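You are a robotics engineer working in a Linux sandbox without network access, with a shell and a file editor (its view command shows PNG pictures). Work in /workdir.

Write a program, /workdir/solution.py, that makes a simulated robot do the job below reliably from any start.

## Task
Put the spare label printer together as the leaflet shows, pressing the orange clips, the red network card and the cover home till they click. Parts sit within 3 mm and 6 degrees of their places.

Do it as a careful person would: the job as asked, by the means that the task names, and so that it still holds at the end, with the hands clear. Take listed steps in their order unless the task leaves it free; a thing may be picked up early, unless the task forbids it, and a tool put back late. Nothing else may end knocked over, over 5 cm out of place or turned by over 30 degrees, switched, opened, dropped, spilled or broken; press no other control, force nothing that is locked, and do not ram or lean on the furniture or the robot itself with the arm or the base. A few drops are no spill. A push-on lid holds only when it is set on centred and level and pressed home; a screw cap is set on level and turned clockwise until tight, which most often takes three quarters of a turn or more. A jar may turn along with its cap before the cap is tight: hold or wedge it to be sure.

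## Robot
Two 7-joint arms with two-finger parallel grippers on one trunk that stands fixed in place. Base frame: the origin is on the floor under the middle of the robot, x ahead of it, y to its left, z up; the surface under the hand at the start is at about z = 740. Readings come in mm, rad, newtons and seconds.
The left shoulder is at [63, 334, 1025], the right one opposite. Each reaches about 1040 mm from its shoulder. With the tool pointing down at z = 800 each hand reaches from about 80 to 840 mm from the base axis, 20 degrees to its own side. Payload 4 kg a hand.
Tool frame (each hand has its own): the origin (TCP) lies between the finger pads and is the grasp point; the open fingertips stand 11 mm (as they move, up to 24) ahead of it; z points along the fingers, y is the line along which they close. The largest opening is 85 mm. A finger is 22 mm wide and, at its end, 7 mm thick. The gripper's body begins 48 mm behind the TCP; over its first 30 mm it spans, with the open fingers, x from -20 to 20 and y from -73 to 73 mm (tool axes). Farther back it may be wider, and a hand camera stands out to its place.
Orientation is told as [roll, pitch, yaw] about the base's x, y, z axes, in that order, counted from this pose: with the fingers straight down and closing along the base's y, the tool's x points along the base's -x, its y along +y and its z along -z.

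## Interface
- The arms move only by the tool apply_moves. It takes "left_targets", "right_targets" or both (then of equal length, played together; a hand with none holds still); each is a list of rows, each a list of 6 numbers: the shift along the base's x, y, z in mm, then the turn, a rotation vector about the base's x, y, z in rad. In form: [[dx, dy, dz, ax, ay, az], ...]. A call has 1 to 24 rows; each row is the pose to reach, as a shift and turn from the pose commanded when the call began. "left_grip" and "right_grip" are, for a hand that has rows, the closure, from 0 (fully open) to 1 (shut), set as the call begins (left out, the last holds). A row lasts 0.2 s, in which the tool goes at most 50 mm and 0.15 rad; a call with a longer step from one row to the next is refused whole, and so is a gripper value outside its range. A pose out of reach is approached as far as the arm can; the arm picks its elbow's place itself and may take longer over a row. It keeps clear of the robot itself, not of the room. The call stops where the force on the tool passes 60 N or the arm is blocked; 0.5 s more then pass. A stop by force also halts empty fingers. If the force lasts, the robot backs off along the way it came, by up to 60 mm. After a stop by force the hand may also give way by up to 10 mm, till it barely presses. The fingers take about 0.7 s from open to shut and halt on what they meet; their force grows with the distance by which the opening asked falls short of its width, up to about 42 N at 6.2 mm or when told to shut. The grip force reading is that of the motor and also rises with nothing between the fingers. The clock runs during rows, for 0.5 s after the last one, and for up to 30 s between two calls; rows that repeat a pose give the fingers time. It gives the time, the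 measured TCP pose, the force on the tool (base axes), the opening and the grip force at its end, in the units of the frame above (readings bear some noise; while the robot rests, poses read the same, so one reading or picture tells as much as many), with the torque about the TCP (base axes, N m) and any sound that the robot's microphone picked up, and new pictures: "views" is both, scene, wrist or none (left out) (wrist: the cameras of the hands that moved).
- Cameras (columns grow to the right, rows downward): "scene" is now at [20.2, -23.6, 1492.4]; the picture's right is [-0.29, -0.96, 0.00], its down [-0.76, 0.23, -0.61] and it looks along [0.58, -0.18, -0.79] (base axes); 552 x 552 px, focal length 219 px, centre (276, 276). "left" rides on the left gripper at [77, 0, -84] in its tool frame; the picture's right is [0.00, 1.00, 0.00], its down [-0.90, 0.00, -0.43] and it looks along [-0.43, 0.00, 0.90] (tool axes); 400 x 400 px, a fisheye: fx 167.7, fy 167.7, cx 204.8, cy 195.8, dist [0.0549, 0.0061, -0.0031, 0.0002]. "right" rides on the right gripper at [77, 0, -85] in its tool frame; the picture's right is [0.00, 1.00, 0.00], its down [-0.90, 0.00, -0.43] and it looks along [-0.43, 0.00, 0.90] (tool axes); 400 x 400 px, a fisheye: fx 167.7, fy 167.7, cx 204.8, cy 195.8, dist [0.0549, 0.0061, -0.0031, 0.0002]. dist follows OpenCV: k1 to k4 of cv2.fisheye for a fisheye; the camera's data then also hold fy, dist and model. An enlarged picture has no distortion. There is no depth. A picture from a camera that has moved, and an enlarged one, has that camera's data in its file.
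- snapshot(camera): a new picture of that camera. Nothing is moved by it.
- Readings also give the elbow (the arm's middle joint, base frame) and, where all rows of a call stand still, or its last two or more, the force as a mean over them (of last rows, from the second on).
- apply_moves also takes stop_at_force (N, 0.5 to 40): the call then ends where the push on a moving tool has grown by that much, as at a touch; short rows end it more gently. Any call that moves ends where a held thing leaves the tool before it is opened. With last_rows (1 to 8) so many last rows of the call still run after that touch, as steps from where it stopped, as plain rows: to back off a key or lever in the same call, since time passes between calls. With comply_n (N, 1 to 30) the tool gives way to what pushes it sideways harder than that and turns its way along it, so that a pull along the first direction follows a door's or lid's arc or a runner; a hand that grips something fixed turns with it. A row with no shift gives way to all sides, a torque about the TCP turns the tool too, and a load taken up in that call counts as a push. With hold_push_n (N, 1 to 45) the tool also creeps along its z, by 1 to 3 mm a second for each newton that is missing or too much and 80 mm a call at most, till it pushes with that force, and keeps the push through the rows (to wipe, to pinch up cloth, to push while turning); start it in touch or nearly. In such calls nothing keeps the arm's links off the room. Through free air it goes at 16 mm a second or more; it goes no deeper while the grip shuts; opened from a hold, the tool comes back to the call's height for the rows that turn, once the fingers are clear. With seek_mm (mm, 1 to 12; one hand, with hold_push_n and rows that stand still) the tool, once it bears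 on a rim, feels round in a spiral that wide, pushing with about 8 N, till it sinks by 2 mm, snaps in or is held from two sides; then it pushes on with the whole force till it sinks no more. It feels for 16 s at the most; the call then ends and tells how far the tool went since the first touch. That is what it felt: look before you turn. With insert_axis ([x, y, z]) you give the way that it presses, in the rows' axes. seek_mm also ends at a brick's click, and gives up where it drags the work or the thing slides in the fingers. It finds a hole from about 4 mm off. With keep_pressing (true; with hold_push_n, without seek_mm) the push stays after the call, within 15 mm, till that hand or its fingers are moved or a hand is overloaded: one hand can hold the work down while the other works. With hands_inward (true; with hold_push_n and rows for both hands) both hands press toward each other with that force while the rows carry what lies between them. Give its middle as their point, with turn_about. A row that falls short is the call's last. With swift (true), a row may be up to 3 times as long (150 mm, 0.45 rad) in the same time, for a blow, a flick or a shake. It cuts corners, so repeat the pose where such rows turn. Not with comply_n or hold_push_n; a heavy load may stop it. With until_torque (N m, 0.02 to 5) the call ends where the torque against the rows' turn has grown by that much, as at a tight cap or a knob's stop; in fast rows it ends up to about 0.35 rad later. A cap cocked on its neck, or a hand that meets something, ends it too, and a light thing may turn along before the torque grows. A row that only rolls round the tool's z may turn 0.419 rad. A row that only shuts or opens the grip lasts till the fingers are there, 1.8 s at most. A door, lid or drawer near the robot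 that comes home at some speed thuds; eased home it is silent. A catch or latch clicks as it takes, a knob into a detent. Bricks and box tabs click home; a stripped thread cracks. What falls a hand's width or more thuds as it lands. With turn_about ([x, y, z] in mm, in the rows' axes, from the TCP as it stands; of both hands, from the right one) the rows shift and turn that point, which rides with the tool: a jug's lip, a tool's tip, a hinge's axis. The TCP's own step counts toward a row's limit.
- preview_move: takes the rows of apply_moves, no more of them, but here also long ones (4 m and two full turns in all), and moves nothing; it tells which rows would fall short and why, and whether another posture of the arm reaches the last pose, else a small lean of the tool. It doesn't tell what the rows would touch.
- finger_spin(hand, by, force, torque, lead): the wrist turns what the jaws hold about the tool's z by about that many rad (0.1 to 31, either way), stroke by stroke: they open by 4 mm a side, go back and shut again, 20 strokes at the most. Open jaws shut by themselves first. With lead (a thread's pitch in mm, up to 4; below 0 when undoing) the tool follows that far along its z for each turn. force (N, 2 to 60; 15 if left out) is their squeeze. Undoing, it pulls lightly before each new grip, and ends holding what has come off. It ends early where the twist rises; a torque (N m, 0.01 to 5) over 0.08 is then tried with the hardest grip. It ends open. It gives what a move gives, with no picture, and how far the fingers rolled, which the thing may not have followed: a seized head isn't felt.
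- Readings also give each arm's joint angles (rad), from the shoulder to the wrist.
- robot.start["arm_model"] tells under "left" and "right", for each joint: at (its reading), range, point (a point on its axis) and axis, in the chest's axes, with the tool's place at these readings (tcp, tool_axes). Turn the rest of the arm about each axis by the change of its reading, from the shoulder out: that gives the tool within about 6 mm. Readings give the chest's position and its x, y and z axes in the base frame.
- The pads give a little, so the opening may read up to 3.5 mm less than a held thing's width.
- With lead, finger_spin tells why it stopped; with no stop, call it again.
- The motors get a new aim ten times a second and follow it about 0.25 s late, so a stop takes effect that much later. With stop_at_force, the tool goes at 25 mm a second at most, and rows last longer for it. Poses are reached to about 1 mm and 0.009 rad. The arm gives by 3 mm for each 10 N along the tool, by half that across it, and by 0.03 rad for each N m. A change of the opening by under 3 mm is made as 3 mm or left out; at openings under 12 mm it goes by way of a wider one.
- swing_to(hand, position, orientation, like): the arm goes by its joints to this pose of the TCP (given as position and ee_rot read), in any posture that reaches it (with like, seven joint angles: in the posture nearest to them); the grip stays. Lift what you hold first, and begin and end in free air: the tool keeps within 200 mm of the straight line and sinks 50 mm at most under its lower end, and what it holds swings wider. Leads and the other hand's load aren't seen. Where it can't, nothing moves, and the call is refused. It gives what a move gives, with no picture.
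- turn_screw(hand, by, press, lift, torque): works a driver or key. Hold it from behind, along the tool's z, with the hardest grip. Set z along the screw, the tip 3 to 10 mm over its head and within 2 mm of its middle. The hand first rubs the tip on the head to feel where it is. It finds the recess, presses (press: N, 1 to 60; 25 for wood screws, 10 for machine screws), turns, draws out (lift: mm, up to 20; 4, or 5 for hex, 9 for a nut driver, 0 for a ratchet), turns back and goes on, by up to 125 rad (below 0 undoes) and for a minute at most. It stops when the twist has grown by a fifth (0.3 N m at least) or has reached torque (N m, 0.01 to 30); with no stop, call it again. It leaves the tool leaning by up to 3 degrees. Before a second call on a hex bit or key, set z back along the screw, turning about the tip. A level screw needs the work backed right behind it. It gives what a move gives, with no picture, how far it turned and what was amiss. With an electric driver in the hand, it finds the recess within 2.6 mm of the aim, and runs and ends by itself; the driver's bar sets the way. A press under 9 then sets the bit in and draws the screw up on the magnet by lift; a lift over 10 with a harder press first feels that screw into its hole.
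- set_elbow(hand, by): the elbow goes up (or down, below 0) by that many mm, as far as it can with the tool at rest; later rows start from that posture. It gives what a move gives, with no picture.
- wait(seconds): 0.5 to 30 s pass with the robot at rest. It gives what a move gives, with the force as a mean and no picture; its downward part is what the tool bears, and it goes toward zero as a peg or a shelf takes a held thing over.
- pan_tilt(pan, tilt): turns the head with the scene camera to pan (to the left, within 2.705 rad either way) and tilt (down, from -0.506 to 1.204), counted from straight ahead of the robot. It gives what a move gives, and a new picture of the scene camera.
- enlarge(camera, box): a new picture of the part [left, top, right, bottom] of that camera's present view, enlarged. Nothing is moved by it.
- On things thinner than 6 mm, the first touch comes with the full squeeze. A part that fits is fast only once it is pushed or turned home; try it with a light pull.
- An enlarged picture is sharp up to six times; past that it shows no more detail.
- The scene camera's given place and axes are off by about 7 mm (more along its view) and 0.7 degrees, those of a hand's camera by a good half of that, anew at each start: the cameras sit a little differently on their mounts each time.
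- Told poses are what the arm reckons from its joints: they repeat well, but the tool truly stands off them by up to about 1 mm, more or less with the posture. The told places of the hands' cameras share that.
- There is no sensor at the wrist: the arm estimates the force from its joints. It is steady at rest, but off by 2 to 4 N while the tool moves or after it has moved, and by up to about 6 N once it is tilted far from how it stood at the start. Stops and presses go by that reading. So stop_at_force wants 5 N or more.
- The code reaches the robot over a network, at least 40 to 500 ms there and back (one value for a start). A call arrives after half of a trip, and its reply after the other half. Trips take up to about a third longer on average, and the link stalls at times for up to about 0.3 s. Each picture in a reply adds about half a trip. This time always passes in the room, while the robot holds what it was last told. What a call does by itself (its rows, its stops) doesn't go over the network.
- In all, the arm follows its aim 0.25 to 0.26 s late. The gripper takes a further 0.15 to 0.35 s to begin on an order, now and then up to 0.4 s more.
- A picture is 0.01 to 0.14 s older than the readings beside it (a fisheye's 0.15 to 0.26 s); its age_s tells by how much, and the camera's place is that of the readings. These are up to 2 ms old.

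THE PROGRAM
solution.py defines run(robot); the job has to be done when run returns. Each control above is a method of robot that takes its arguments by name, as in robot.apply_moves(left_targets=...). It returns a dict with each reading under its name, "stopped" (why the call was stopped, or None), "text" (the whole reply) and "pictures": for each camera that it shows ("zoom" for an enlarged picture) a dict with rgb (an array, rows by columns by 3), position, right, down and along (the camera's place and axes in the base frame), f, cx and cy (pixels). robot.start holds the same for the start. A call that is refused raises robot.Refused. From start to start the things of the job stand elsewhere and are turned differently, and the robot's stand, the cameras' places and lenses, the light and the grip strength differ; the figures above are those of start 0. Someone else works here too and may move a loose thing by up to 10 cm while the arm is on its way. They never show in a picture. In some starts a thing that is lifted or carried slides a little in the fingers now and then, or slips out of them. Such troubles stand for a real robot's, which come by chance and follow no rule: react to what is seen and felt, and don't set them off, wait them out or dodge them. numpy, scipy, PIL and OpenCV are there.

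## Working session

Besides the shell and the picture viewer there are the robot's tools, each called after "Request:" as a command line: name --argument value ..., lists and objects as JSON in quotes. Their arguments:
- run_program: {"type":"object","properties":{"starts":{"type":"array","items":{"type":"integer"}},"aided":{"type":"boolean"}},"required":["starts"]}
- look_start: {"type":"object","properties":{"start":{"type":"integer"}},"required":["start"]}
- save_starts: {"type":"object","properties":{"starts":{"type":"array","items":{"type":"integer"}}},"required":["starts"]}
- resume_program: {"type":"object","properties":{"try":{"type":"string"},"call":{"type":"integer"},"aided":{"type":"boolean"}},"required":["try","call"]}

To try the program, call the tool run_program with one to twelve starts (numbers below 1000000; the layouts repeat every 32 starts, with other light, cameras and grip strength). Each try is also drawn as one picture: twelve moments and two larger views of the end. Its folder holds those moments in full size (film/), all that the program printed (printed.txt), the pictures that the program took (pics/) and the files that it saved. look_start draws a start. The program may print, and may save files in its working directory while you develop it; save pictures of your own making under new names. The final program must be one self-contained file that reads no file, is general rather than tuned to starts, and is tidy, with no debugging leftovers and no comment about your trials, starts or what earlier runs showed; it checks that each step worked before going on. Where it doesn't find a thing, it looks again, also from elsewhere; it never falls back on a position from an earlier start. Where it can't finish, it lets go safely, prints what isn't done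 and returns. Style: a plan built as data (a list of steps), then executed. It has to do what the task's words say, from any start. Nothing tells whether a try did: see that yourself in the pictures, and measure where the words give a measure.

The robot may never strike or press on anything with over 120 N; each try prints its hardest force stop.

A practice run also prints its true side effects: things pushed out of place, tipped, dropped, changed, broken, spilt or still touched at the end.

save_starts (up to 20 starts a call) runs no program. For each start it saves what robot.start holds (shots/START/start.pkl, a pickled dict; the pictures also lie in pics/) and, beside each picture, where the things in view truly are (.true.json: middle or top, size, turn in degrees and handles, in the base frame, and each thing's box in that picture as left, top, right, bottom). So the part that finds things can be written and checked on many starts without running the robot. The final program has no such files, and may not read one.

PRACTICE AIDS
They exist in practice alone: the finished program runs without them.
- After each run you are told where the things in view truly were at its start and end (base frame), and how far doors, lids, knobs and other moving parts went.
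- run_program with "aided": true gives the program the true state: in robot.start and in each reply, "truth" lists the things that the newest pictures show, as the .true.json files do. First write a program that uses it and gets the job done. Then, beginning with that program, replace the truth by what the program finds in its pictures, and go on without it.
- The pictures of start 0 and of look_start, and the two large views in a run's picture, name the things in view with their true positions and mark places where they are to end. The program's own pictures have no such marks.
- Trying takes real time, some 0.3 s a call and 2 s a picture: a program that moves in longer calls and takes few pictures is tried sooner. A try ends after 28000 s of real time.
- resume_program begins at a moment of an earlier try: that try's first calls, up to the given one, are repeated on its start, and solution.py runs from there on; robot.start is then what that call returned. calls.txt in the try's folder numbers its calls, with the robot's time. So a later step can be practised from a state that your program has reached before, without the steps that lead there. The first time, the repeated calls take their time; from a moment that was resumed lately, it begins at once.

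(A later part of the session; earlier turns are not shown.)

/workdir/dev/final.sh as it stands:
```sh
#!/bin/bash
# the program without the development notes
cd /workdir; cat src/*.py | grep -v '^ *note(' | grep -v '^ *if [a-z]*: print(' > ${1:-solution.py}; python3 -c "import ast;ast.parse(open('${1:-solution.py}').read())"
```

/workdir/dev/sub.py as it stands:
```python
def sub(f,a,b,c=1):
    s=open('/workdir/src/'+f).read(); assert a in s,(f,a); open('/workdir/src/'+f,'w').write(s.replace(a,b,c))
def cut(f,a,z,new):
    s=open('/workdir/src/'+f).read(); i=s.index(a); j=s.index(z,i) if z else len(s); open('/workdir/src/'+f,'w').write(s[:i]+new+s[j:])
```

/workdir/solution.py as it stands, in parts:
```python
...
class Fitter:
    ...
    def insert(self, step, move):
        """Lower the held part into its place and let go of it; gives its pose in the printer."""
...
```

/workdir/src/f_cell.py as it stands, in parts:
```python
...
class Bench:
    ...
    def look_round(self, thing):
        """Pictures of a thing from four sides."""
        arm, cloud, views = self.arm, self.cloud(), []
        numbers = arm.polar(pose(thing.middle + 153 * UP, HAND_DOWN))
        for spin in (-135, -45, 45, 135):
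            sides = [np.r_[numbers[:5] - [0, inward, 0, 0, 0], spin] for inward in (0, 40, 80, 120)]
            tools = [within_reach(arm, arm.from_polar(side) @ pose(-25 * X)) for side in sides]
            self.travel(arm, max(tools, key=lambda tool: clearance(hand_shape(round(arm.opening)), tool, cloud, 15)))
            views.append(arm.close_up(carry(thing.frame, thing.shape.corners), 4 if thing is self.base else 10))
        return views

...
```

```bash
cd /workdir; cat src/e_plan.py; sed -n '/^def hand_shape/,/^def /p' src/b_shapes.py
```

```text
# ---------------------------------------------------------------------------
# Choosing grasps, places and routes
# ---------------------------------------------------------------------------
BACK_OFF = 70.0
CRUISE = BENCH + 78
LEAST_ROOM = 0.7
STEEPEST = 62.0
RELAY_COST = 8.0
# For a part in a tight spot: by how many degrees and mm the shutting fingers may turn and push it, the least first
SKEWS = sorted(itertools.product(range(-36, 37, 12), range(-12, 13, 6)), key=lambda s: abs(s[0]) + 2.5 * abs(s[1]))

# tool: the tool's pose in the part's frame; skew: how it is off from that until the fingers have squared the part;
# openings: for coming in to take it, and for letting it go
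Move = namedtuple("Move", "cost arm tool skew width openings goal")


def clearance(shape, frame, cloud, limit=10.0):
    """The room between a shape and the cloud or the bench, up to a limit."""
    corners = carry(frame, shape.corners)
    near = cloud
    for axis in (2, 0, 1):
        near = near[np.abs(near[:, axis] - corners[:, axis].min() - np.ptp(corners[:, axis]) / 2)
                    < np.ptp(corners[:, axis]) / 2 + limit]
    near = carry(inv(frame), near)
    near = near[np.all((near > shape.low - limit) & (near < shape.high + limit), axis=1)]
    return min(shape.distance(near).min(initial=limit), corners[:, 2].min() - BENCH)


def backed(tool, distance=BACK_OFF):
    return tool @ pose((0, 0, -distance))


@functools.lru_cache(maxsize=None)
def grasps_of(name):
    """The ways to take a part: tool poses in its frame, widths, the middles of the pads' contact, and costs."""
    kind, rows = KINDS[name], []
    for axis, spans in kind.grips:
        width, closing = spans[axis][1] - spans[axis][0], np.eye(3)[axis]
        face = np.array(list(itertools.product(*(
            [np.mean(span)] if i == axis else np.arange(span[0] + 0.5, span[1]) for i, span in enumerate(spans)))))
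        for angle in range(0, 360, 15):
            along = rot(np.radians(angle) * closing) @ np.eye(3)[axis - 1]
            turn = np.c_[np.cross(closing, along), closing, along]
            across, middle, depth = (face @ turn).T
            for bite, offset in itertools.product(np.r_[4:16, 16:43:2], range(-16, 17, 4)):
                tip, side = depth.min() + bite, across.mean() + offset
                touched = face[(np.abs(across - side) < 11) & (depth < tip) & (depth > tip - 37)]
                if len(touched) > 40:
                    tool = pose(turn @ [side, middle[0], tip - fingertip(width)], turn)
                    cost = 250 / len(touched) + 0.03 * abs(offset) + 0.04 * max(bite - 22, 0)
                    rows += [(tool @ pose(rotation=flip), width, touched.mean(0), cost) for flip in HALF_TURN]
    return [np.array(column) for column in zip(*rows)]


def finger_room(tool, width, own, others, slacks):
    """The best (room, opening) for fingers that come and go along the tool and rise with the part."""
    closed = hand_shape(round(width))
    most = min(clearance(closed, tool, others), 6)
    if most <= LEAST_ROOM:
        return most, width
    best, both = (0.0, width), np.vstack([own, others])
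    for slack in slacks:
        opening = min(round(width + 2 * slack), round(FULL_OPENING))
        room = min(most, 0.8 * slack)
        for distance in (0, 12, 28, 48, BACK_OFF):
            if room > max(best[0], LEAST_ROOM):
                room = min(room, clearance(hand_shape(opening), backed(tool, distance), both))
        best = max(best, (room, opening))
    for rise in (15, 40, BACK_OFF):
        if best[0] > LEAST_ROOM:
            best = min(best, (clearance(closed, shifted(tool, rise * UP), others), best[1]))
    return best


def handiness(arm, tools):
    """The cost of working at these tool poses; infinite where the arm can't come in and lift."""
    raised = tools.copy()
    raised[:, 2, 3] += BACK_OFF
    ease = np.min([arm.ease(frames) for frames in (tools, backed(tools), raised)], axis=0)
    return np.where(ease > 0, 3 * np.maximum(0.3 - ease, 0), np.inf)


def stance(kind, frames, per_degree=0.02, steepest=STEEPEST):
    """For part poses by grasps: the cost of the hand's lean, of its nearness to the bench, and of the lever."""
    tools, widths, centres, _ = grasps_of(kind.name)
    levers, heights = centres - kind.shape.middle, np.einsum("fi,gij->fgj", frames[:, 2], tools)
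    lean = np.degrees(np.arccos(np.clip(-heights[..., 2], -1, 1)))
    lever = np.sqrt(np.maximum((levers ** 2).sum(1) - (frames[:, 2, :3] @ levers.T) ** 2, 0))
    room = heights[..., 3] - BENCH
    for width in np.unique(widths):
        corners = hand_shape(round(width)).corners
        room[:, widths == width] += [(row @ corners.T).min(1) for row in heights[:, widths == width, :3]]
    cost = per_degree * lean + 0.05 * lever + 4 / np.clip(room, 0.1, 6) - 4 / 6
    return np.where((lean < steepest) & (room > 1.2), cost, np.inf)


def best_move(arm, thing, goals, goal_costs, others, failed, fitting=False, skew=(0, 0)):
    """The best way for an arm to carry a thing to one of the goal poses, or None; failed tool poses are shunned."""
    tools, widths, _, costs = grasps_of(thing.kind.name)
    slacks = np.add((12, 9, 7) if skew[0] else (9, 6, 3.5), abs(skew[1]))
    skew = pose(skew[1] * Y, rot_z(skew[0]))
    takes = thing.frame @ tools @ skew
    costs = costs + stance(thing.kind, thing.frame[None])[0]
    for tool in failed:
        costs += 4 * (np.abs(takes - tool)[:, :3] < [0.2, 0.2, 0.2, 6]).all((1, 2))
    usable = np.flatnonzero(np.isfinite(costs))
    costs[usable] += handiness(arm, takes[usable])
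    _, firsts, alike = np.unique(goals[:, 2].round(3), axis=0, return_index=True, return_inverse=True)
    put_costs = stance(thing.kind, goals[firsts], *(0.1, 20) * fitting)
    bounds = costs + np.min([row + goal_costs[alike.ravel() == i].min() for i, row in enumerate(put_costs)], axis=0)
    points, best = cloud_of([Thing(thing.kind, np.eye(4))]), Move(np.inf, *[None] * 6)
    close = others[np.linalg.norm(others - thing.middle, axis=1) < thing.shape.radius + 45]
    for index in np.argsort(bounds)[:2500]:
        if bounds[index] + 1 >= best.cost:
            break
        tool, take, width, taking = tools[index], takes[index], widths[index], None
        if clearance(hand_shape(round(width)), take, close, 1) <= LEAST_ROOM:
            continue
        totals = costs[index] + put_costs[alike.ravel(), index] + goal_costs + handiness(arm, goals @ tool)
        for choice in np.argsort(totals)[:3]:
            cost, goal = totals[choice], goals[choice]
            if cost + 1 >= best.cost or (taking and taking[0] <= LEAST_ROOM):
                break
            room, release = finger_room(goal @ tool, width, carry(goal, points), others, (5, 2.5))
            cost += 2 / room if room > LEAST_ROOM else np.inf
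            if cost + 0.5 < best.cost:
                taking = taking or finger_room(take, width, carry(thing.frame, points), others, slacks)
                cost += 3 / taking[0] if taking[0] > LEAST_ROOM else np.inf
                if cost < best.cost:
                    best = Move(cost, arm, tool, skew, width, (taking[1], release), goal)
    return best if best.arm else None


def best_drag(arm, thing, others, failed):
    """How the shut fingers can draw a hemmed-in thing into the open, as (tool pose on its top, shift), or None."""
    points = cloud_of([thing])
    top = points[points[:, 2] > points[:, 2].max() - 1].mean(0) + fingertip(0) * UP
    others = others[np.linalg.norm(others - thing.middle, axis=1) < thing.shape.radius + 180]
    walls = others[others[:, 2] > points[:, 2].min() + 2]
    if not len(walls) or any(np.linalg.norm(tool[:3, 3] - top) < 5 for tool in failed):
        return None
    tree, start = cKDTree(walls), carry(inv(thing.frame), walls)

    def freedom(shift):
        return np.minimum(tree.query(points[::5] + shift)[0], 25).mean()

    def room(shift):
        return thing.shape.distance(start - shift @ thing.frame[:3, :3]).min()

    def in_reach(tool, shift):
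        return all(np.isfinite(handiness(arm, shifted(tool, share * shift)[None])[0])
                   and clearance(hand_shape(0), shifted(tool, share * shift), others) > 1.5 for share in (0, 0.5, 1))

    shifts = [length * rot_z(bearing) @ X for length in (10, 20, 35) for bearing in range(0, 360, 20)]
    needed = min(room(0 * X), 0) - 0.5
    for shift in sorted(shifts, key=lambda shift: 0.02 * np.linalg.norm(shift) - freedom(shift)):
        if freedom(shift) > freedom(0 * X) + 1 and all(room(share * shift) > needed for share in np.arange(1, 9) / 8):
            for yaw in range(0, 360, 30):
                tool = pose(top, rot_z(yaw) @ HAND_DOWN)
                if in_reach(tool, shift):
                    return tool, shift
    return None


def within_reach(arm, tool):
    """The pose, drawn toward the shoulder if it is too far."""
    wrist = backed(tool, arm.lengths[2])[:3, 3] - arm.shoulder
    spare = np.sqrt(max((0.99 * arm.lengths[:2].sum()) ** 2 - wrist[2] ** 2, 0)) - np.linalg.norm(wrist[:2])
    return shifted(tool, unit(wrist * [1, 1, 0]) * min(spare, 0))


def route(arm, target, cloud, load=None):
    """Poses that lead to the target, over and round what stands on the bench; load is (shape, pose in the tool)."""
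    bodies = [(hand_shape(round(arm.opening)), np.eye(4))] + [load] * (load is not None)

    def room(tool):
        return min(clearance(shape, tool @ place, cloud, 15) for shape, place in bodies)

    def raised(tool, extra, inward):
        rise = max(CRUISE + extra - min(lowest(shape, tool @ place) for shape, place in bodies), 0)
        return within_reach(arm, shifted(tool, rise * UP + inward * unit((arm.shoulder - tool[:3, 3]) * [1, 1, 0])))

    needed = min(room(arm.tool), max(room(target), 0), 14) - 1
    for inward, extra in itertools.product((0, 60, 140), (0, 30, 60, 110)):
        start, end = raised(arm.tool, extra, 0), raised(target, extra, 0)
        middle = arm.arc(raised(start, extra, inward), raised(end, extra, inward))
        path = [start, raised(start, extra, inward), *(raised(tool, extra, 0) for tool in middle), end, target]
        if all(room(between(a, b, share)) > needed for a, b in zip([arm.tool] + path, path)
               for share in np.linspace(1, 0, int(gap(a, b)[0] / 30) + 1, endpoint=False)):
            return path
    raise Trouble("there is no free way for the hand")


@functools.lru_cache(maxsize=None)
def ways_on(name):
    """Each way to set a part down, as: its pose when let go and once at rest, grasps to go on with, and their costs.

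    The costs are those of all the moves that remain until the part is held upright.
    """
    kind = KINDS[name]
    tools, _, _, costs = grasps_of(name)
    ups = [*kind.rests, *kind.leans] + [-up for up in kind.rests if up[2] == 0 and len(kind.turns) > 1]
    downs = np.array([resting(kind.shape, upright(np.array(up)), (0, 0), BENCH) for up in ups])
    rests = np.array([laid_flat(kind, frame, BENCH) for frame in downs])
    putting, taking = stance(kind, downs), costs + stance(kind, rests)
    onward = fitting = stance(kind, pose((0, 0, BENCH + 40))[None], 0.1, 20)[0]
    for _ in range(3):
        onward = np.minimum(fitting, RELAY_COST + (putting + (taking + onward).min(1, keepdims=True)).min(0))
    ways = []
    for down, rest, totals in zip(downs, rests, taking + onward):
        order = np.argsort(totals)[:max(np.isfinite(totals).sum(), 1)]
        chosen = order[np.unique(tools[order, :3, :3].round(2) + 0.0, axis=0, return_index=True)[1]]
        ways.append((down, rest, tools[chosen], totals[chosen]))
    return ways


def resting_goals(thing, area, cloud, arm):
    """Free poses in which to leave a thing for this arm to go on with, and their costs."""
    inland = cv2.erode(area.astype(np.uint8), np.ones((45, 45), np.uint8), borderValue=0)
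    places = AREA_LOW + CELL * 10 * np.argwhere(inland[::10, ::10])
    room = cKDTree(cloud[:, :2]).query(places)[0] - thing.shape.radius
    places, room = places[room > 15], room[room > 15]
    if not len(places):
        raise Trouble("the bench has no free place")
    costs = (np.linalg.norm(places - thing.middle[:2], axis=1) / 500 + 40 / np.minimum(room, 90)
             + (np.linalg.norm(places - arm.shoulder[:2], axis=1) / 120 - 4) ** 2)
    chosen = np.argsort(costs)[:20]
    spots = np.array([pose(np.r_[places[i], 0], rot_z(yaw)) for i in chosen for yaw in range(0, 360, 30)])
    goals, totals = [], []
    for down, rest, tools, onward in ways_on(thing.kind.name):
        handy = handiness(arm, (spots[:, None] @ rest @ tools).reshape(-1, 4, 4)).reshape(len(spots), -1)
        repeats = sum(np.einsum("gij,ij->g", (spots @ rest)[:, :3, :3], left[:3, :3]) > 2.8
                      for left in thing.left_poses + [thing.frame])
        goals.append(spots @ down)
        totals.append(np.repeat(costs[chosen], 12) + np.minimum((handy + onward).min(1), 60) + RELAY_COST * repeats)
    return np.vstack(goals), np.hstack(totals)


def hand_shape(opening, with_camera=True):
    inner, tip = opening / 2, fingertip(opening)
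    prisms = HAND_BODY + [HAND_CAMERA] * with_camera
    for side in (-1, 1):
        flip = np.array([side, 1])
        back = [(inner + 7.5, tip - 6), (inner + 11, tip - 6), (inner + 13.7, tip - 13),
                (inner + 13.7, tip - 40), (inner + 7.5, tip - 40)]
        knuckle = [(inner + 1, tip - 37.5), (inner + 14, tip - 37.5), (inner + 33, tip - 45),
                   (inner + 33, tip - 56), (inner + 1, tip - 52)]
        prisms += [box("hand", half(22), mirrored((inner, inner + 7.5), side), (tip - 37.5, tip)),
                   Prism("hand", back * flip, 0, *half(15)), Prism("hand", knuckle * flip, 0, *half(28)),
                   link(flip * (inner + 26, tip - 52), flip * (63, -70 - opening / 4), 14, 15),
                   link(flip * (inner + 7.5, tip - 46), flip * (13, -85), 13, 38)]
    return Shape(prisms, 4.0, 7.0)
```

```bash
cd /workdir; python3 - <<'E'
import sys; sys.path.insert(0,'dev')
from sub import *
sub('f_cell.py','for inward in (0, 40, 80, 120)]','for inward in range(0, 201, 40)]')
E
dev/final.sh; cp -r src /tmp/src_bak9; cp solution.py /tmp/final_041.py; awk 'length>120' solution.py | wc -l; diff /tmp/final_038.py solution.py | grep '^>' | head -70
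```

```text
0
> def fit_mount(views, shape, frame, mount, screens):
>     values, support = settle(measure, 12, np.r_[ON_BENCH, 4, 4, 8, 0.6, 0.6, 0.6], (6, 4, 3, 2, 1.5, 1, 0.7, 0.5, 0.4))
> def showing(views, shape, frame, share):
>     """The views whose picture takes in more than this share of the shape."""
>     return [view for view in views if view.shows(view.project(carry(frame, shape.skin[::20]))).mean() > share]
> 
> 
> def search_leaflet(views, area):
>     """The leaflet's stand, in a list; its printed lines may pass for its ends, so it is tried all along its width."""
>     kind = KINDS["leaflet"]
>     return [Thing(kind, best_of(judge(showing(views, LEAFLET, frame, 0.02), LEAFLET, frame @ pose(shift * X),
>                                       ON_BENCH, COARSE, []) for shift in range(-80, 81, 10))[1])
>             for _, frame in search(kind, views, [], area, [Z])[:1]]
> 
> 
>         if self.calibrated:
>             self.follow_base(views)
>         else:
>             self.find_base(views)
>         """Find the base for the first time; it has to fit its edges once the camera's mount is allowed for."""
>         leaflet, fits = search_leaflet(views, self.area), [(0, None)]
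>         for _, found in search(KINDS["base"], views, leaflet, self.area, [Z])[:3]:
>             for turn in HALF_TURN:
>                 frame, _, support = fit_mount(showing(views, BASE, found, 0.4), BASE, found @ pose(rotation=turn),
>                                               self.arm.mount, screens_of(leaflet))
>                 fits.append((support, frame))
>         support, frame = best_of(fits)
>         self.require(support, 0.4, "the printer's base is not in view")
>         self.base = Thing(KINDS["base"], frame)
>         self.things = [self.base, *leaflet]
> 
>     def follow_base(self, views):
>         """Look for the base elsewhere if it is no longer where it was."""
>         if not self.confirm(self.base, views):
>             leaflet = [thing for thing in self.things if thing.kind.name == "leaflet"]
>             for score, frame in search(KINDS["base"], views, leaflet, self.area, [Z])[:1]:
>                 if score > LIKELY:
>                     self.move_base(frame)
>             sides = [np.r_[numbers[:5] - [0, inward, 0, 0, 0], spin] for inward in range(0, 201, 40)]
>         frame, mount, support = fit_mount(self.round_views + showing(others, BASE, self.base.frame, 0.6), BASE,
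>                                           self.base.frame, self.arm.mount, self.screens(self.base))
>         for force in (30, 42) if step.catch else ():
>             arm.press(force)
>             if not self.clicks_missing(step):
>                 break
>         if seated and self.clicks_missing(step):
>             print(f"{step.label}: sits in its place and was pressed twice, but no click was heard")
```

Request:
run_program --starts '[24,25,26,27,28,29,30,31]'

```text
start 24: the program ran to its end; ended at 1652 s after 849 calls; force stops 0; side effects: none; picture: runs/041_start24/film.png
truly, at the start (base frame, mm): spare printer base middle [581.0, -347.0, 767.0], turned -108.0 degrees; platen roller middle [521.0, -134.0, 757.0], turned 6.0 degrees; print head middle [672.0, 86.0, 751.0], turned -50.0 degrees; peel bar middle [508.0, 10.0, 754.0], turned 13.0 degrees; narrow label roll middle [695.0, -116.0, 777.0], turned 6.0 degrees; roll guide middle [512.0, 73.0, 767.0], turned -166.0 degrees; roll guide middle [438.0, -136.0, 767.0], turned -33.0 degrees; battery pack middle [410.0, -242.0, 768.0], turned 131.0 degrees; bearing clip middle [421.0, -405.0, 748.0], turned 71.0 degrees; bearing clip middle [735.0, -492.0, 748.0], turned 106.0 degrees; network card middle [289.0, -132.0, 746.0], turned -42.0 degrees; spare printer cover middle [658.0, -669.0, 771.0], turned -180.0 degrees; thumb nut middle [515.0, 178.0, 748.0], turned 90.0 degrees; thumb nut middle [573.0, 178.0, 748.0], turned 90.0 degrees; thumb nut middle [515.0, 238.0, 748.0], turned 90.0 degrees; thumb nut middle [573.0, 238.0, 748.0], turned 90.0 degrees
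truly, at the end (base frame, mm): spare printer base middle [581.0, -347.0, 767.0], turned -108.0 degrees; platen roller middle [531.0, -328.0, 772.0], turned -18.0 degrees; print head middle [546.0, -336.0, 791.0], turned -108.0 degrees; peel bar middle [493.0, -319.0, 766.0], turned -107.0 degrees; narrow label roll middle [628.0, -363.0, 792.0], turned -18.0 degrees; roll guide middle [618.0, -398.0, 779.0], turned -107.0 degrees; roll guide middle [640.0, -328.0, 779.0], turned 72.0 degrees; battery pack middle [610.0, -422.0, 780.0], turned 73.0 degrees; bearing clip middle [543.0, -287.0, 789.0], turned 73.0 degrees; bearing clip middle [516.0, -375.0, 789.0], turned 72.0 degrees; network card middle [647.0, -303.0, 778.0], turned -107.0 degrees; spare printer cover middle [593.0, -351.0, 816.0], turned 72.0 degrees; thumb nut middle [515.0, 238.0, 748.0], turned 90.0 degrees; guide rail middle [640.0, 355.0, 756.0], turned 0.0 degrees; thumb nut middle [573.0, 238.0, 748.0], turned 90.0 degrees; guide rail middle [640.0, 303.0, 756.0], turned 0.0 degrees
network card: the card slipped out of the fingers
The printer is put together.

start 25: the program ran to its end; ended at 1497 s after 730 calls; force stops 0; side effects: none; picture: runs/041_start25/film.png
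truly, at the start (base frame, mm): spare printer base middle [609.0, -327.0, 767.0], turned -86.0 degrees; platen roller middle [529.0, -102.0, 757.0], turned 0.0 degrees; print head middle [660.0, 169.0, 751.0], turned -70.0 degrees; peel bar middle [364.0, -24.0, 754.0], turned 120.0 degrees; narrow label roll middle [705.0, -105.0, 777.0], turned 0.0 degrees; roll guide middle [459.0, 98.0, 767.0], turned 126.0 degrees; roll guide middle [440.0, -233.0, 767.0], turned 87.0 degrees; battery pack middle [440.0, -348.0, 768.0], turned -152.0 degrees; bearing clip middle [380.0, -276.0, 748.0], turned 166.0 degrees; bearing clip middle [762.0, -269.0, 748.0], turned -18.0 degrees; network card middle [666.0, 13.0, 746.0], turned 85.0 degrees; spare printer cover middle [639.0, -579.0, 771.0], turned -123.0 degrees; thumb nut middle [515.0, 178.0, 748.0], turned 90.0 degrees; thumb nut middle [573.0, 178.0, 748.0], turned 90.0 degrees; thumb nut middle [515.0, 238.0, 748.0], turned 90.0 degrees; parts board middle [630.0, -105.0, 746.0], turned -90.0 degrees
truly, at the end (base frame, mm): spare printer base middle [606.0, -330.0, 767.0], turned -86.0 degrees; platen roller middle [552.0, -331.0, 772.0], turned 4.0 degrees; print head middle [569.0, -333.0, 791.0], turned -86.0 degrees; peel bar middle [515.0, -337.0, 766.0], turned -86.0 degrees; narrow label roll middle [656.0, -326.0, 792.0], turned 4.0 degrees; roll guide middle [659.0, -363.0, 779.0], turned -86.0 degrees; roll guide middle [653.0, -291.0, 779.0], turned 94.0 degrees; battery pack middle [661.0, -389.0, 780.0], turned 94.0 degrees; bearing clip middle [549.0, -288.0, 789.0], turned 94.0 degrees; bearing clip middle [555.0, -380.0, 789.0], turned -86.0 degrees; network card middle [652.0, -265.0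, 778.0], turned 94.0 degrees; spare printer cover middle [618.0, -329.0, 816.0], turned -86.0 degrees; thumb nut middle [515.0, 238.0, 748.0], turned 90.0 degrees; guide rail middle [640.0, 355.0, 756.0], turned 0.0 degrees; thumb nut middle [573.0, 238.0, 748.0], turned 90.0 degrees; guide rail middle [640.0, 303.0, 756.0], turned 0.0 degrees
The printer is put together.

start 26: the program ran to its end; ended at 2173 s after 1127 calls; force stops 0; side effects: none; picture: runs/041_start26/film.png
truly, at the start (base frame, mm): spare printer base middle [521.0, -367.0, 767.0], turned -101.0 degrees; platen roller middle [537.0, -151.0, 757.0], turned -1.0 degrees; print head middle [725.0, -290.0, 751.0], turned 169.0 degrees; peel bar middle [726.0, 43.0, 754.0], turned 105.0 degrees; narrow label roll middle [713.0, -156.0, 777.0], turned -1.0 degrees; roll guide middle [413.0, -136.0, 767.0], turned -36.0 degrees; roll guide middle [479.0, -17.0, 767.0], turned 173.0 degrees; battery pack middle [443.0, -664.0, 768.0], turned -57.0 degrees; bearing clip middle [703.0, -418.0, 748.0], turned -114.0 degrees; bearing clip middle [415.0, -582.0, 748.0], turned -122.0 degrees; network card middle [637.0, -5.0, 746.0], turned -4.0 degrees; spare printer cover middle [679.0, -639.0, 771.0], turned -175.0 degrees; thumb nut middle [515.0, 128.0, 748.0], turned 90.0 degrees; thumb nut middle [573.0, 128.0, 748.0], turned 90.0 degrees; thumb nut middle [515.0, 188.0, 748.0], turned 90.0 degrees; thumb nut middle [573.0, 188.0, 748.0], turned 90.0 degrees
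truly, at the end (base frame, mm): spare printer base middle [521.0, -367.0, 767.0], turned -101.0 degrees; platen roller middle [469.0, -355.0, 772.0], turned -11.0 degrees; peel bar middle [431.0, -350.0, 766.0], turned -101.0 degrees; narrow label roll middle [570.0, -377.0, 792.0], turned -11.0 degrees; roll guide middle [577.0, -341.0, 779.0], turned 79.0 degrees; roll guide middle [563.0, -413.0, 779.0], turned -102.0 degrees; battery pack middle [558.0, -437.0, 780.0], turned -100.0 degrees; bearing clip middle [477.0, -312.0, 789.0], turned -101.0 degrees; bearing clip middle [459.0, -402.0, 789.0], turned -101.0 degrees; network card middle [582.0, -316.0, 778.0], turned -101.0 degrees; spare printer cover middle [533.0, -370.0, 816.0], turned 79.0 degrees; guide rail middle [640.0, 305.0, 756.0], turned 0.0 degrees; thumb nut middle [515.0, 188.0, 748.0], turned 90.0 degrees; guide rail middle [640.0, 253.0, 756.0], turned 0.0 degrees; thumb nut middle [573.0, 188.0, 748.0], turned 90.0 degrees; thumb nut middle [515.0, 128.0, 748.0], turned 90.0 degrees
print head: the head slipped out of the fingers
right guide: the printer is not where it was
network card: the card slipped out of the fingers
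The printer is put together.

start 27: the program ran to its end; ended at 1494 s after 737 calls; force stops 0; side effects: none; picture: runs/041_start27/film.png
truly, at the start (base frame, mm): spare printer base middle [616.0, -294.0, 767.0], turned -90.0 degrees; platen roller middle [529.0, -102.0, 757.0], turned 0.0 degrees; print head middle [438.0, -156.0, 751.0], turned -105.0 degrees; peel bar middle [518.0, 10.0, 754.0], turned 12.0 degrees; narrow label roll middle [705.0, -105.0, 777.0], turned 0.0 degrees; roll guide middle [590.0, 31.0, 767.0], turned -2.0 degrees; roll guide middle [436.0, 72.0, 767.0], turned 86.0 degrees; battery pack middle [453.0, -364.0, 768.0], turned -95.0 degrees; bearing clip middle [422.0, -294.0, 748.0], turned 23.0 degrees; bearing clip middle [517.0, -478.0, 748.0], turned 95.0 degrees; network card middle [660.0, 60.0, 746.0], turned 164.0 degrees; spare printer cover middle [699.0, -534.0, 771.0], turned 83.0 degrees; thumb nut middle [515.0, 178.0, 748.0], turned 90.0 degrees; thumb nut middle [573.0, 178.0, 748.0], turned 90.0 degrees; thumb nut middle [515.0, 238.0, 748.0], turned 90.0 degrees; parts board middle [630.0, -105.0, 746.0], turned -90.0 degrees
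truly, at the end (base frame, mm): spare printer base middle [616.0, -294.0, 767.0], turned -90.0 degrees; platen roller middle [562.0, -292.0, 772.0], turned 0.0 degrees; print head middle [580.0, -294.0, 791.0], turned -90.0 degrees; peel bar middle [525.0, -294.0, 766.0], turned -89.0 degrees; narrow label roll middle [666.0, -293.0, 792.0], turned -179.0 degrees; roll guide middle [667.0, -257.0, 779.0], turned 90.0 degrees; roll guide middle [667.0, -330.0, 779.0], turned -89.0 degrees; battery pack middle [667.0, -355.0, 780.0], turned -90.0 degrees; bearing clip middle [562.0, -248.0, 789.0], turned -90.0 degrees; bearing clip middle [563.0, -340.0, 789.0], turned 90.0 degrees; network card middle [666.0, -231.0, 778.0], turned -89.0 degrees; spare printer cover middle [629.0, -294.0, 816.0], turned 91.0 degrees; thumb nut middle [515.0, 238.0, 748.0], turned 90.0 degrees; guide rail middle [640.0, 355.0, 756.0], turned 0.0 degrees; thumb nut middle [573.0, 238.0, 748.0], turned 90.0 degrees; guide rail middle [640.0, 303.0, 756.0], turned 0.0 degrees
The printer is put together.

start 28: the program ran to its end; ended at 1331 s after 707 calls; force stops 0; side effects: none; picture: runs/041_start28/film.png
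truly, at the start (base frame, mm): spare printer base middle [633.0, -324.0, 767.0], turned 76.0 degrees; platen roller middle [562.0, -104.0, 757.0], turned 1.0 degrees; print head middle [433.0, -325.0, 751.0], turned 21.0 degrees; peel bar middle [421.0, -243.0, 754.0], turned 176.0 degrees; narrow label roll middle [738.0, -104.0, 777.0], turned 1.0 degrees; roll guide middle [317.0, -225.0, 767.0], turned 149.0 degrees; roll guide middle [678.0, 38.0, 767.0], turned 141.0 degrees; battery pack middle [536.0, -487.0, 768.0], turned -120.0 degrees; bearing clip middle [417.0, -398.0, 748.0], turned 150.0 degrees; bearing clip middle [701.0, -465.0, 748.0], turned -2.0 degrees; network card middle [755.0, 94.0, 746.0], turned 41.0 degrees; spare printer cover middle [641.0, -672.0, 771.0], turned 40.0 degrees; thumb nut middle [515.0, 178.0, 748.0], turned 90.0 degrees; thumb nut middle [573.0, 178.0, 748.0], turned 90.0 degrees; thumb nut middle [515.0, 238.0, 748.0], turned 90.0 degrees; thumb nut middle [573.0, 238.0, 748.0], turned 90.0 degrees
truly, at the end (base frame, mm): spare printer base middle [633.0, -324.0, 767.0], turned 76.0 degrees; platen roller middle [685.0, -340.0, 772.0], turned 166.0 degrees; print head middle [669.0, -334.0, 791.0], turned 76.0 degrees; peel bar middle [722.0, -346.0, 766.0], turned -104.0 degrees; narrow label roll middle [584.0, -312.0, 792.0], turned 166.0 degrees; roll guide middle [575.0, -346.0, 779.0], turned -104.0 degrees; roll guide middle [594.0, -276.0, 779.0], turned 75.0 degrees; battery pack middle [600.0, -252.0, 780.0], turned -104.0 degrees; bearing clip middle [696.0, -293.0, 789.0], turned -104.0 degrees; bearing clip middle [674.0, -382.0, 789.0], turned 75.0 degrees; network card middle [569.0, -371.0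, 778.0], turned -104.0 degrees; spare printer cover middle [621.0, -321.0, 816.0], turned 76.0 degrees; thumb nut middle [515.0, 238.0, 748.0], turned 90.0 degrees; guide rail middle [640.0, 355.0, 756.0], turned 0.0 degrees; thumb nut middle [573.0, 238.0, 748.0], turned 90.0 degrees; guide rail middle [640.0, 303.0, 756.0], turned 0.0 degrees
The printer is put together.

start 29: the program ran to its end; ended at 2107 s after 1172 calls; force stops 0; side effects: none; picture: runs/041_start29/film.png
truly, at the start (base frame, mm): spare printer base middle [648.0, -308.0, 767.0], turned 88.0 degrees; platen roller middle [535.0, -66.0, 757.0], turned -5.0 degrees; print head middle [410.0, -195.0, 751.0], turned 82.0 degrees; peel bar middle [429.0, -52.0, 754.0], turned -69.0 degrees; narrow label roll middle [709.0, -82.0, 777.0], turned -5.0 degrees; roll guide middle [816.0, 138.0, 767.0], turned -155.0 degrees; roll guide middle [537.0, 109.0, 767.0], turned 4.0 degrees; battery pack middle [299.0, -438.0, 768.0], turned -86.0 degrees; bearing clip middle [449.0, -371.0, 748.0], turned 5.0 degrees; bearing clip middle [537.0, -452.0, 748.0], turned 130.0 degrees; network card middle [668.0, 102.0, 746.0], turned 135.0 degrees; spare printer cover middle [622.0, -640.0, 771.0], turned -129.0 degrees; thumb nut middle [515.0, 178.0, 748.0], turned 90.0 degrees; thumb nut middle [573.0, 178.0, 748.0], turned 90.0 degrees; thumb nut middle [515.0, 238.0, 748.0], turned 90.0 degrees; parts board middle [635.0, -76.0, 746.0], turned -95.0 degrees
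truly, at the end (base frame, mm): spare printer base middle [649.0, -307.0, 767.0], turned 88.0 degrees; platen roller middle [703.0, -312.0, 772.0], turned 178.0 degrees; print head middle [686.0, -308.0, 791.0], turned 88.0 degrees; peel bar middle [740.0, -310.0, 766.0], turned -92.0 degrees; narrow label roll middle [599.0, -306.0, 792.0], turned 178.0 degrees; roll guide middle [600.0, -269.0, 779.0], turned 88.0 degrees; roll guide middle [598.0, -343.0, 779.0], turned -92.0 degrees; battery pack middle [600.0, -243.0, 780.0], turned -92.0 degrees; bearing clip middle [704.0, -263.0, 789.0], turned 88.0 degrees; bearing clip middle [701.0, -355.0, 789.0], turned 88.0 degrees; network card middle [596.0, -368.0, 778.0], turned -92.0 degrees; spare printer cover middle [636.0, -307.0, 816.0], turned -92.0 degrees; thumb nut middle [515.0, 238.0, 748.0], turned 90.0 degrees; guide rail middle [640.0, 355.0, 756.0], turned 0.0 degrees; thumb nut middle [573.0, 238.0, 748.0], turned 90.0 degrees; guide rail middle [640.0, 303.0, 756.0], turned 0.0 degrees
The printer is put together.

start 30: the program ran to its end; ended at 1389 s after 764 calls; force stops 0; side effects: none; picture: runs/041_start30/film.png
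truly, at the start (base frame, mm): spare printer base middle [602.0, -316.0, 767.0], turned -99.0 degrees; platen roller middle [562.0, -87.0, 757.0], turned -8.0 degrees; print head middle [751.0, 50.0, 751.0], turned -1.0 degrees; peel bar middle [609.0, 65.0, 754.0], turned 10.0 degrees; narrow label roll middle [736.0, -113.0, 777.0], turned -8.0 degrees; roll guide middle [364.0, -165.0, 767.0], turned -83.0 degrees; roll guide middle [683.0, 153.0, 767.0], turned 133.0 degrees; battery pack middle [455.0, -497.0, 768.0], turned -162.0 degrees; bearing clip middle [760.0, -411.0, 748.0], turned -145.0 degrees; bearing clip middle [654.0, -479.0, 748.0], turned -12.0 degrees; network card middle [458.0, -40.0, 746.0], turned 66.0 degrees; spare printer cover middle [692.0, -683.0, 771.0], turned 2.0 degrees; thumb nut middle [565.0, 178.0, 748.0], turned 90.0 degrees; thumb nut middle [565.0, 238.0, 748.0], turned 90.0 degrees; thumb nut middle [623.0, 178.0, 748.0], turned 90.0 degrees; parts board middle [662.0, -103.0, 746.0], turned -98.0 degrees
truly, at the end (base frame, mm): spare printer base middle [603.0, -317.0, 767.0], turned -99.0 degrees; platen roller middle [550.0, -306.0, 772.0], turned -9.0 degrees; print head middle [566.0, -311.0, 791.0], turned -99.0 degrees; peel bar middle [512.0, -302.0, 766.0], turned -99.0 degrees; narrow label roll middle [652.0, -324.0, 792.0], turned -10.0 degrees; roll guide middle [658.0, -288.0, 779.0], turned 81.0 degrees; roll guide middle [647.0, -360.0, 779.0], turned -99.0 degrees; battery pack middle [643.0, -385.0, 780.0], turned 81.0 degrees; bearing clip middle [542.0, -354.0, 789.0], turned 81.0 degrees; bearing clip middle [557.0, -263.0, 789.0], turned -99.0 degrees; network card middle [662.0, -263.0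, 778.0], turned 81.0 degrees; spare printer cover middle [615.0, -319.0, 816.0], turned 81.0 degrees; thumb nut middle [565.0, 238.0, 748.0], turned 90.0 degrees; thumb nut middle [623.0, 238.0, 748.0], turned 90.0 degrees; thumb nut middle [565.0, 178.0, 748.0], turned 90.0 degrees; guide rail middle [690.0, 355.0, 756.0], turned 0.0 degrees
The printer is put together.

start 31: the program ran to its end; ended at 1434 s after 746 calls; force stops 0; side effects: none; picture: runs/041_start31/film.png
truly, at the start (base frame, mm): spare printer base middle [580.0, -299.0, 767.0], turned 88.0 degrees; platen roller middle [552.0, -89.0, 757.0], turned -5.0 degrees; print head middle [622.0, -24.0, 759.0], turned 82.0 degrees; peel bar middle [532.0, 58.0, 754.0], turned -19.0 degrees; narrow label roll middle [727.0, -106.0, 777.0], turned -5.0 degrees; roll guide middle [390.0, 3.0, 767.0], turned -82.0 degrees; roll guide middle [726.0, 48.0, 767.0], turned -169.0 degrees; battery pack middle [332.0, -422.0, 768.0], turned 26.0 degrees; bearing clip middle [730.0, -322.0, 748.0], turned 65.0 degrees; bearing clip middle [398.0, -332.0, 748.0], turned -13.0 degrees; network card middle [636.0, 155.0, 746.0], turned -131.0 degrees; spare printer cover middle [602.0, -591.0, 771.0], turned -142.0 degrees; thumb nut middle [515.0, 178.0, 748.0], turned 90.0 degrees; thumb nut middle [515.0, 238.0, 748.0], turned 90.0 degrees; thumb nut middle [573.0, 178.0, 748.0], turned 90.0 degrees; thumb nut middle [573.0, 238.0, 748.0], turned 90.0 degrees
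truly, at the end (base frame, mm): spare printer base middle [580.0, -299.0, 767.0], turned 88.0 degrees; platen roller middle [634.0, -303.0, 772.0], turned 178.0 degrees; print head middle [617.0, -300.0, 791.0], turned 89.0 degrees; peel bar middle [672.0, -301.0, 766.0], turned -92.0 degrees; narrow label roll middle [530.0, -297.0, 792.0], turned -2.0 degrees; roll guide middle [529.0, -333.0, 779.0], turned -92.0 degrees; roll guide middle [531.0, -261.0, 779.0], turned 88.0 degrees; battery pack middle [532.0, -235.0, 780.0], turned 88.0 degrees; bearing clip middle [635.0, -254.0, 789.0], turned -92.0 degrees; network card middle [528.0, -359.0, 778.0], turned 88.0 degrees; spare printer cover middle [567.0, -298.0, 816.0], turned -92.0 degrees; thumb nut middle [515.0, 238.0, 748.0], turned 90.0 degrees; guide rail middle [640.0, 355.0, 756.0], turned 0.0 degrees; thumb nut middle [573.0, 238.0, 748.0], turned 90.0 degrees; guide rail middle [640.0, 303.0, 756.0], turned 0.0 degrees; thumb nut middle [515.0, 178.0, 748.0], turned 90.0 degrees
The printer is put together.
```

```bash
cd /workdir; export OMP_NUM_THREADS=1 OPENBLAS_NUM_THREADS=1; ls runs/041_start26/film; cat > dev/ends.py <<'E'
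# lines: start: base x y yaw; then name x y z yaw ...
import sys,numpy as np
NOM={'roller':[(2.7,-54.1,772,90,360)],'head':[(0,-37,791,0,360)],'bar':[(0,-92,766,0,180)],'roll':[(0,50,792,90,180)],'guide':[(-36.5,50,779,180,360),(36.5,50,779,0,360)],'battery':[(62,50,780,0,180)],'clip':[(-46,-54.1,789,0,180),(46,-54.1,789,0,180)],'card':[(-62,50,778,0,180)],'cover':[(0,12.5,816,0,180)]}
NOM['roller']=[(-2.7,-54.1,772,90,360)]
for line in sys.stdin:
    if not line.strip(): continue
    s,rest=line.split(':'); items=[i.split() for i in rest.split(';')]
    bx,by,byaw=map(float,items[0]); a=np.radians(byaw); R=np.array([[np.cos(a),np.sin(a)],[-np.sin(a),np.cos(a)]])
    worst=[]
    for n,x,y,z,yaw in items[1:]:
        p=np.r_[R@[float(x)-bx,float(y)-by],float(z)]
        worst.append(min((round(float(np.linalg.norm(p-m[:3])),1),abs((float(yaw)-byaw-m[3]+m[4]/2)%m[4]-m[4]/2),n) for m in NOM[n]))
    print(s,len(worst),'parts; worst mm',max(worst),'worst deg',max(w[1] for w in worst))
E
python3 dev/ends.py <<'E'
24: 581 -347 -108; roller 531 -328 772 -18; head 546 -336 791 -108; bar 493 -319 766 -107; roll 628 -363 792 -18; guide 618 -398 779 -107; guide 640 -328 779 72; battery 610 -422 780 73; clip 543 -287 789 73; clip 516 -375 789 72; card 647 -303 778 -107; cover 593 -351 816 72
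25: 606 -330 -86; roller 552 -331 772 4; head 569 -333 791 -86; bar 515 -337 766 -86; roll 656 -326 792 4; guide 659 -363 779 -86; guide 653 -291 779 94; battery 661 -389 780 94; clip 549 -288 789 94; clip 555 -380 789 -86; card 652 -265 778 94; cover 618 -329 816 -86
26: 521 -367 -101; roller 469 -355 772 -11; bar 431 -350 766 -101; roll 570 -377 792 -11; guide 577 -341 779 79; guide 563 -413 779 -102; battery 558 -437 780 -100; clip 477 -312 789 -101; clip 459 -402 789 -101; card 582 -316 778 -101; cover 533 -370 816 79
27: 616 -294 -90; roller 562 -292 772 0; head 580 -294 791 -90; bar 525 -294 766 -89; roll 666 -293 792 -179; guide 667 -257 779 90; guide 667 -330 779 -89; battery 667 -355 780 -90; clip 562 -248 789 -90; clip 563 -340 789 90; card 666 -231 778 -89; cover 629 -294 816 91
28: 633 -324 76; roller 685 -340 772 166; head 669 -334 791 76; bar 722 -346 766 -104; roll 584 -312 792 166; guide 575 -346 779 -104; guide 594 -276 779 75; battery 600 -252 780 -104; clip 696 -293 789 -104; clip 674 -382 789 75; card 569 -371 778 -104; cover 621 -321 816 76
29: 649 -307 88; roller 703 -312 772 178; head 686 -308 791 88; bar 740 -310 766 -92; roll 599 -306 792 178; guide 600 -269 779 88; guide 598 -343 779 -92; battery 600 -243 780 -92; clip 704 -263 789 88; clip 701 -355 789 88; card 596 -368 778 -92; cover 636 -307 816 -92
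30: 603 -317 -99; roller 550 -306 772 -9; head 566 -311 791 -99; bar 512 -302 766 -99; roll 652 -324 792 -10; guide 658 -288 779 81; guide 647 -360 779 -99; battery 643 -385 780 81; clip 542 -354 789 81; clip 557 -263 789 -99; card 662 -263 778 81; cover 615 -319 816 81
31: 580 -299 88; roller 634 -303 772 178; head 617 -300 791 89; bar 672 -301 766 -92; roll 530 -297 792 -2; guide 529 -333 779 -92; guide 531 -261 779 88; battery 532 -235 780 88; clip 635 -254 789 -92; card 528 -359 778 88; cover 567 -298 816 -92
16: 595 -287 -91; roller 541 -283 772 -1; head 558 -286 791 -91; bar 503 -286 766 -91; roll 645 -288 792 -1; guide 646 -252 779 89; guide 644 -325 779 -91; battery 644 -350 780 -91; clip 542 -240 789 89; clip 540 -332 789 -92; card 646 -226 778 89; cover 607 -287 816 -91
17: 686 -306 -87; roller 631 -306 772 3; head 649 -309 791 -87; bar 594 -311 766 93; roll 736 -304 792 -177; guide 734 -267 779 93; guide 737 -340 779 -87; card 732 -242 778 -87; cover 698 -306 816 93
18: 654 -322 166; roller 670 -270 772 -104; head 663 -286 791 166; bar 676 -232 766 -14; roll 642 -370 792 76; guide 677 -379 779 -14; guide 606 -362 779 166; battery 582 -356 780 -14; clip 712 -281 789 166; clip 622 -258 789 166; card 702 -385 778 -14; cover 651 -334 816 166
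19: 622 -313 -177; roller 623 -258 772 -87; head 621 -276 791 -177; bar 619 -221 766 -177; roll 625 -363 792 93; guide 661 -361 779 3; guide 588 -365 779 -177; battery 563 -366 780 3; clip 666 -257 789 -177; clip 574 -261 789 2; card 687 -360 778 -178; cover 623 -325 816 3
20: 580 -299 -96; roller 527 -291 772 -6; head 543 -295 791 -97; bar 489 -288 766 -97; roll 629 -304 792 -6; guide 633 -268 779 84; guide 626 -341 779 -97; battery 623 -365 780 84; clip 521 -338 789 -96; clip 531 -247 789 -96; card 636 -243 779 84; cover 592 -300 816 83
21: 700 -316 -95; roller 646 -308 772 -5; head 663 -313 791 -95; bar 608 -307 766 85; roll 750 -320 792 175; guide 747 -356 779 -95; guide 753 -283 779 85; battery 745 -381 780 -95; clip 650 -265 789 -95; clip 642 -357 789 -95; card 755 -258 778 85; cover 712 -317 816 85
22: 645 -354 90; roller 699 -356 772 180; head 682 -354 791 90; bar 737 -354 766 -90; roll 595 -354 792 0; guide 595 -317 779 90; guide 595 -390 779 -90; battery 595 -292 780 90; clip 699 -308 789 90; clip 699 -400 789 -90; card 595 -415 778 -90; cover 632 -354 816 -90
23: 720 -322 3; roller 722 -376 772 93; head 722 -359 791 3; bar 725 -414 766 3; roll 718 -272 792 93; guide 681 -274 779 -177; guide 754 -271 779 3; battery 780 -268 780 3; clip 769 -373 789 3; clip 677 -378 789 3; card 656 -275 778 3; cover 719 -309 816 3
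E
cat > dev/precover.py <<'E'
# the last picture round the base before the cover is taken, for each run
import sys,glob,os,cv2,numpy as np
from PIL import Image
ims=[]
for r in sys.argv[1:]:
    F=sorted(glob.glob(f'/workdir/runs/{r}/pics/*_zoom.png'),key=lambda f:int(os.path.basename(f).split('_')[0]))
    def orange(f):
        a=np.array(Image.open(f).convert('RGB')).astype(float)+4
        c=a[100:-100,100:-100]
        return ((c[...,0]>1.9*c[...,1])&(c[...,0]>80)&(c[...,2]>.75*c[...,1])).mean(),((c[...,2]>2.2*c[...,0])&(c[...,2]>1.5*c[...,1])).mean()
    import json
    best=None
    for i in range(len(F)-5,3,-1):
        P=np.array([json.load(open(f.replace('.png','.json')))['position'] for f in F[i-3:i+1]]); Q=np.array([json.load(open(f.replace('.png','.json')))['position'] for f in F[-4:]])
        if np.abs(P-Q).max()<8: best=i; break
    for f in F[best-3:best+1][1::2]:
        im=cv2.resize(np.array(Image.open(f).convert('RGB')),(400,400),interpolation=cv2.INTER_AREA); cv2.putText(im,r,(3,14),0,.5,(255,255,0)); ims.append(im)
while len(ims)%4: ims.append(ims[0]*0)
Image.fromarray(np.vstack([np.hstack(ims[i:i+4]) for i in range(0,len(ims),4)])).save('/tmp/m.png')
E
python3 dev/precover.py 041_start26 041_start31 038_start17 041_start25
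```

```text
00_0s.png
01_55s.png
02_90s.png
03_218s.png
04_341s.png
05_482s.png
06_754s.png
07_983s.png
08_1235s.png
09_1520s.png
10_1778s.png
11_2173s.png
24 11 parts; worst mm (1.2, 0.0, 'clip') worst deg 1.0
25 11 parts; worst mm (1.0, 0.0, 'guide') worst deg 0.0
26 10 parts; worst mm (1.1, 0.0, 'roller') worst deg 1.0
27 11 parts; worst mm (1.4, 0.0, 'battery') worst deg 1.0
28 11 parts; worst mm (1.5, 0.0, 'guide') worst deg 1.0
29 11 parts; worst mm (1.3, 0.0, 'guide') worst deg 0.0
30 11 parts; worst mm (1.1, 0.0, 'battery') worst deg 1.0
31 10 parts; worst mm (1.2, 0.0, 'bar') worst deg 1.0
16 11 parts; worst mm (0.7, 0.0, 'guide') worst deg 1.0
17 8 parts; worst mm (1.1, 0.0, 'head') worst deg 0.0
18 11 parts; worst mm (0.8, 0.0, 'bar') worst deg 0.0
19 11 parts; worst mm (1.8, 0.0, 'bar') worst deg 1.0
20 11 parts; worst mm (1.5, 1.0, 'bar') worst deg 1.0
21 11 parts; worst mm (1.3, 0.0, 'battery') worst deg 0.0
22 11 parts; worst mm (1.0, 0.0, 'card') worst deg 0.0
23 11 parts; worst mm (1.9, 0.0, 'roller') worst deg 0.0
```

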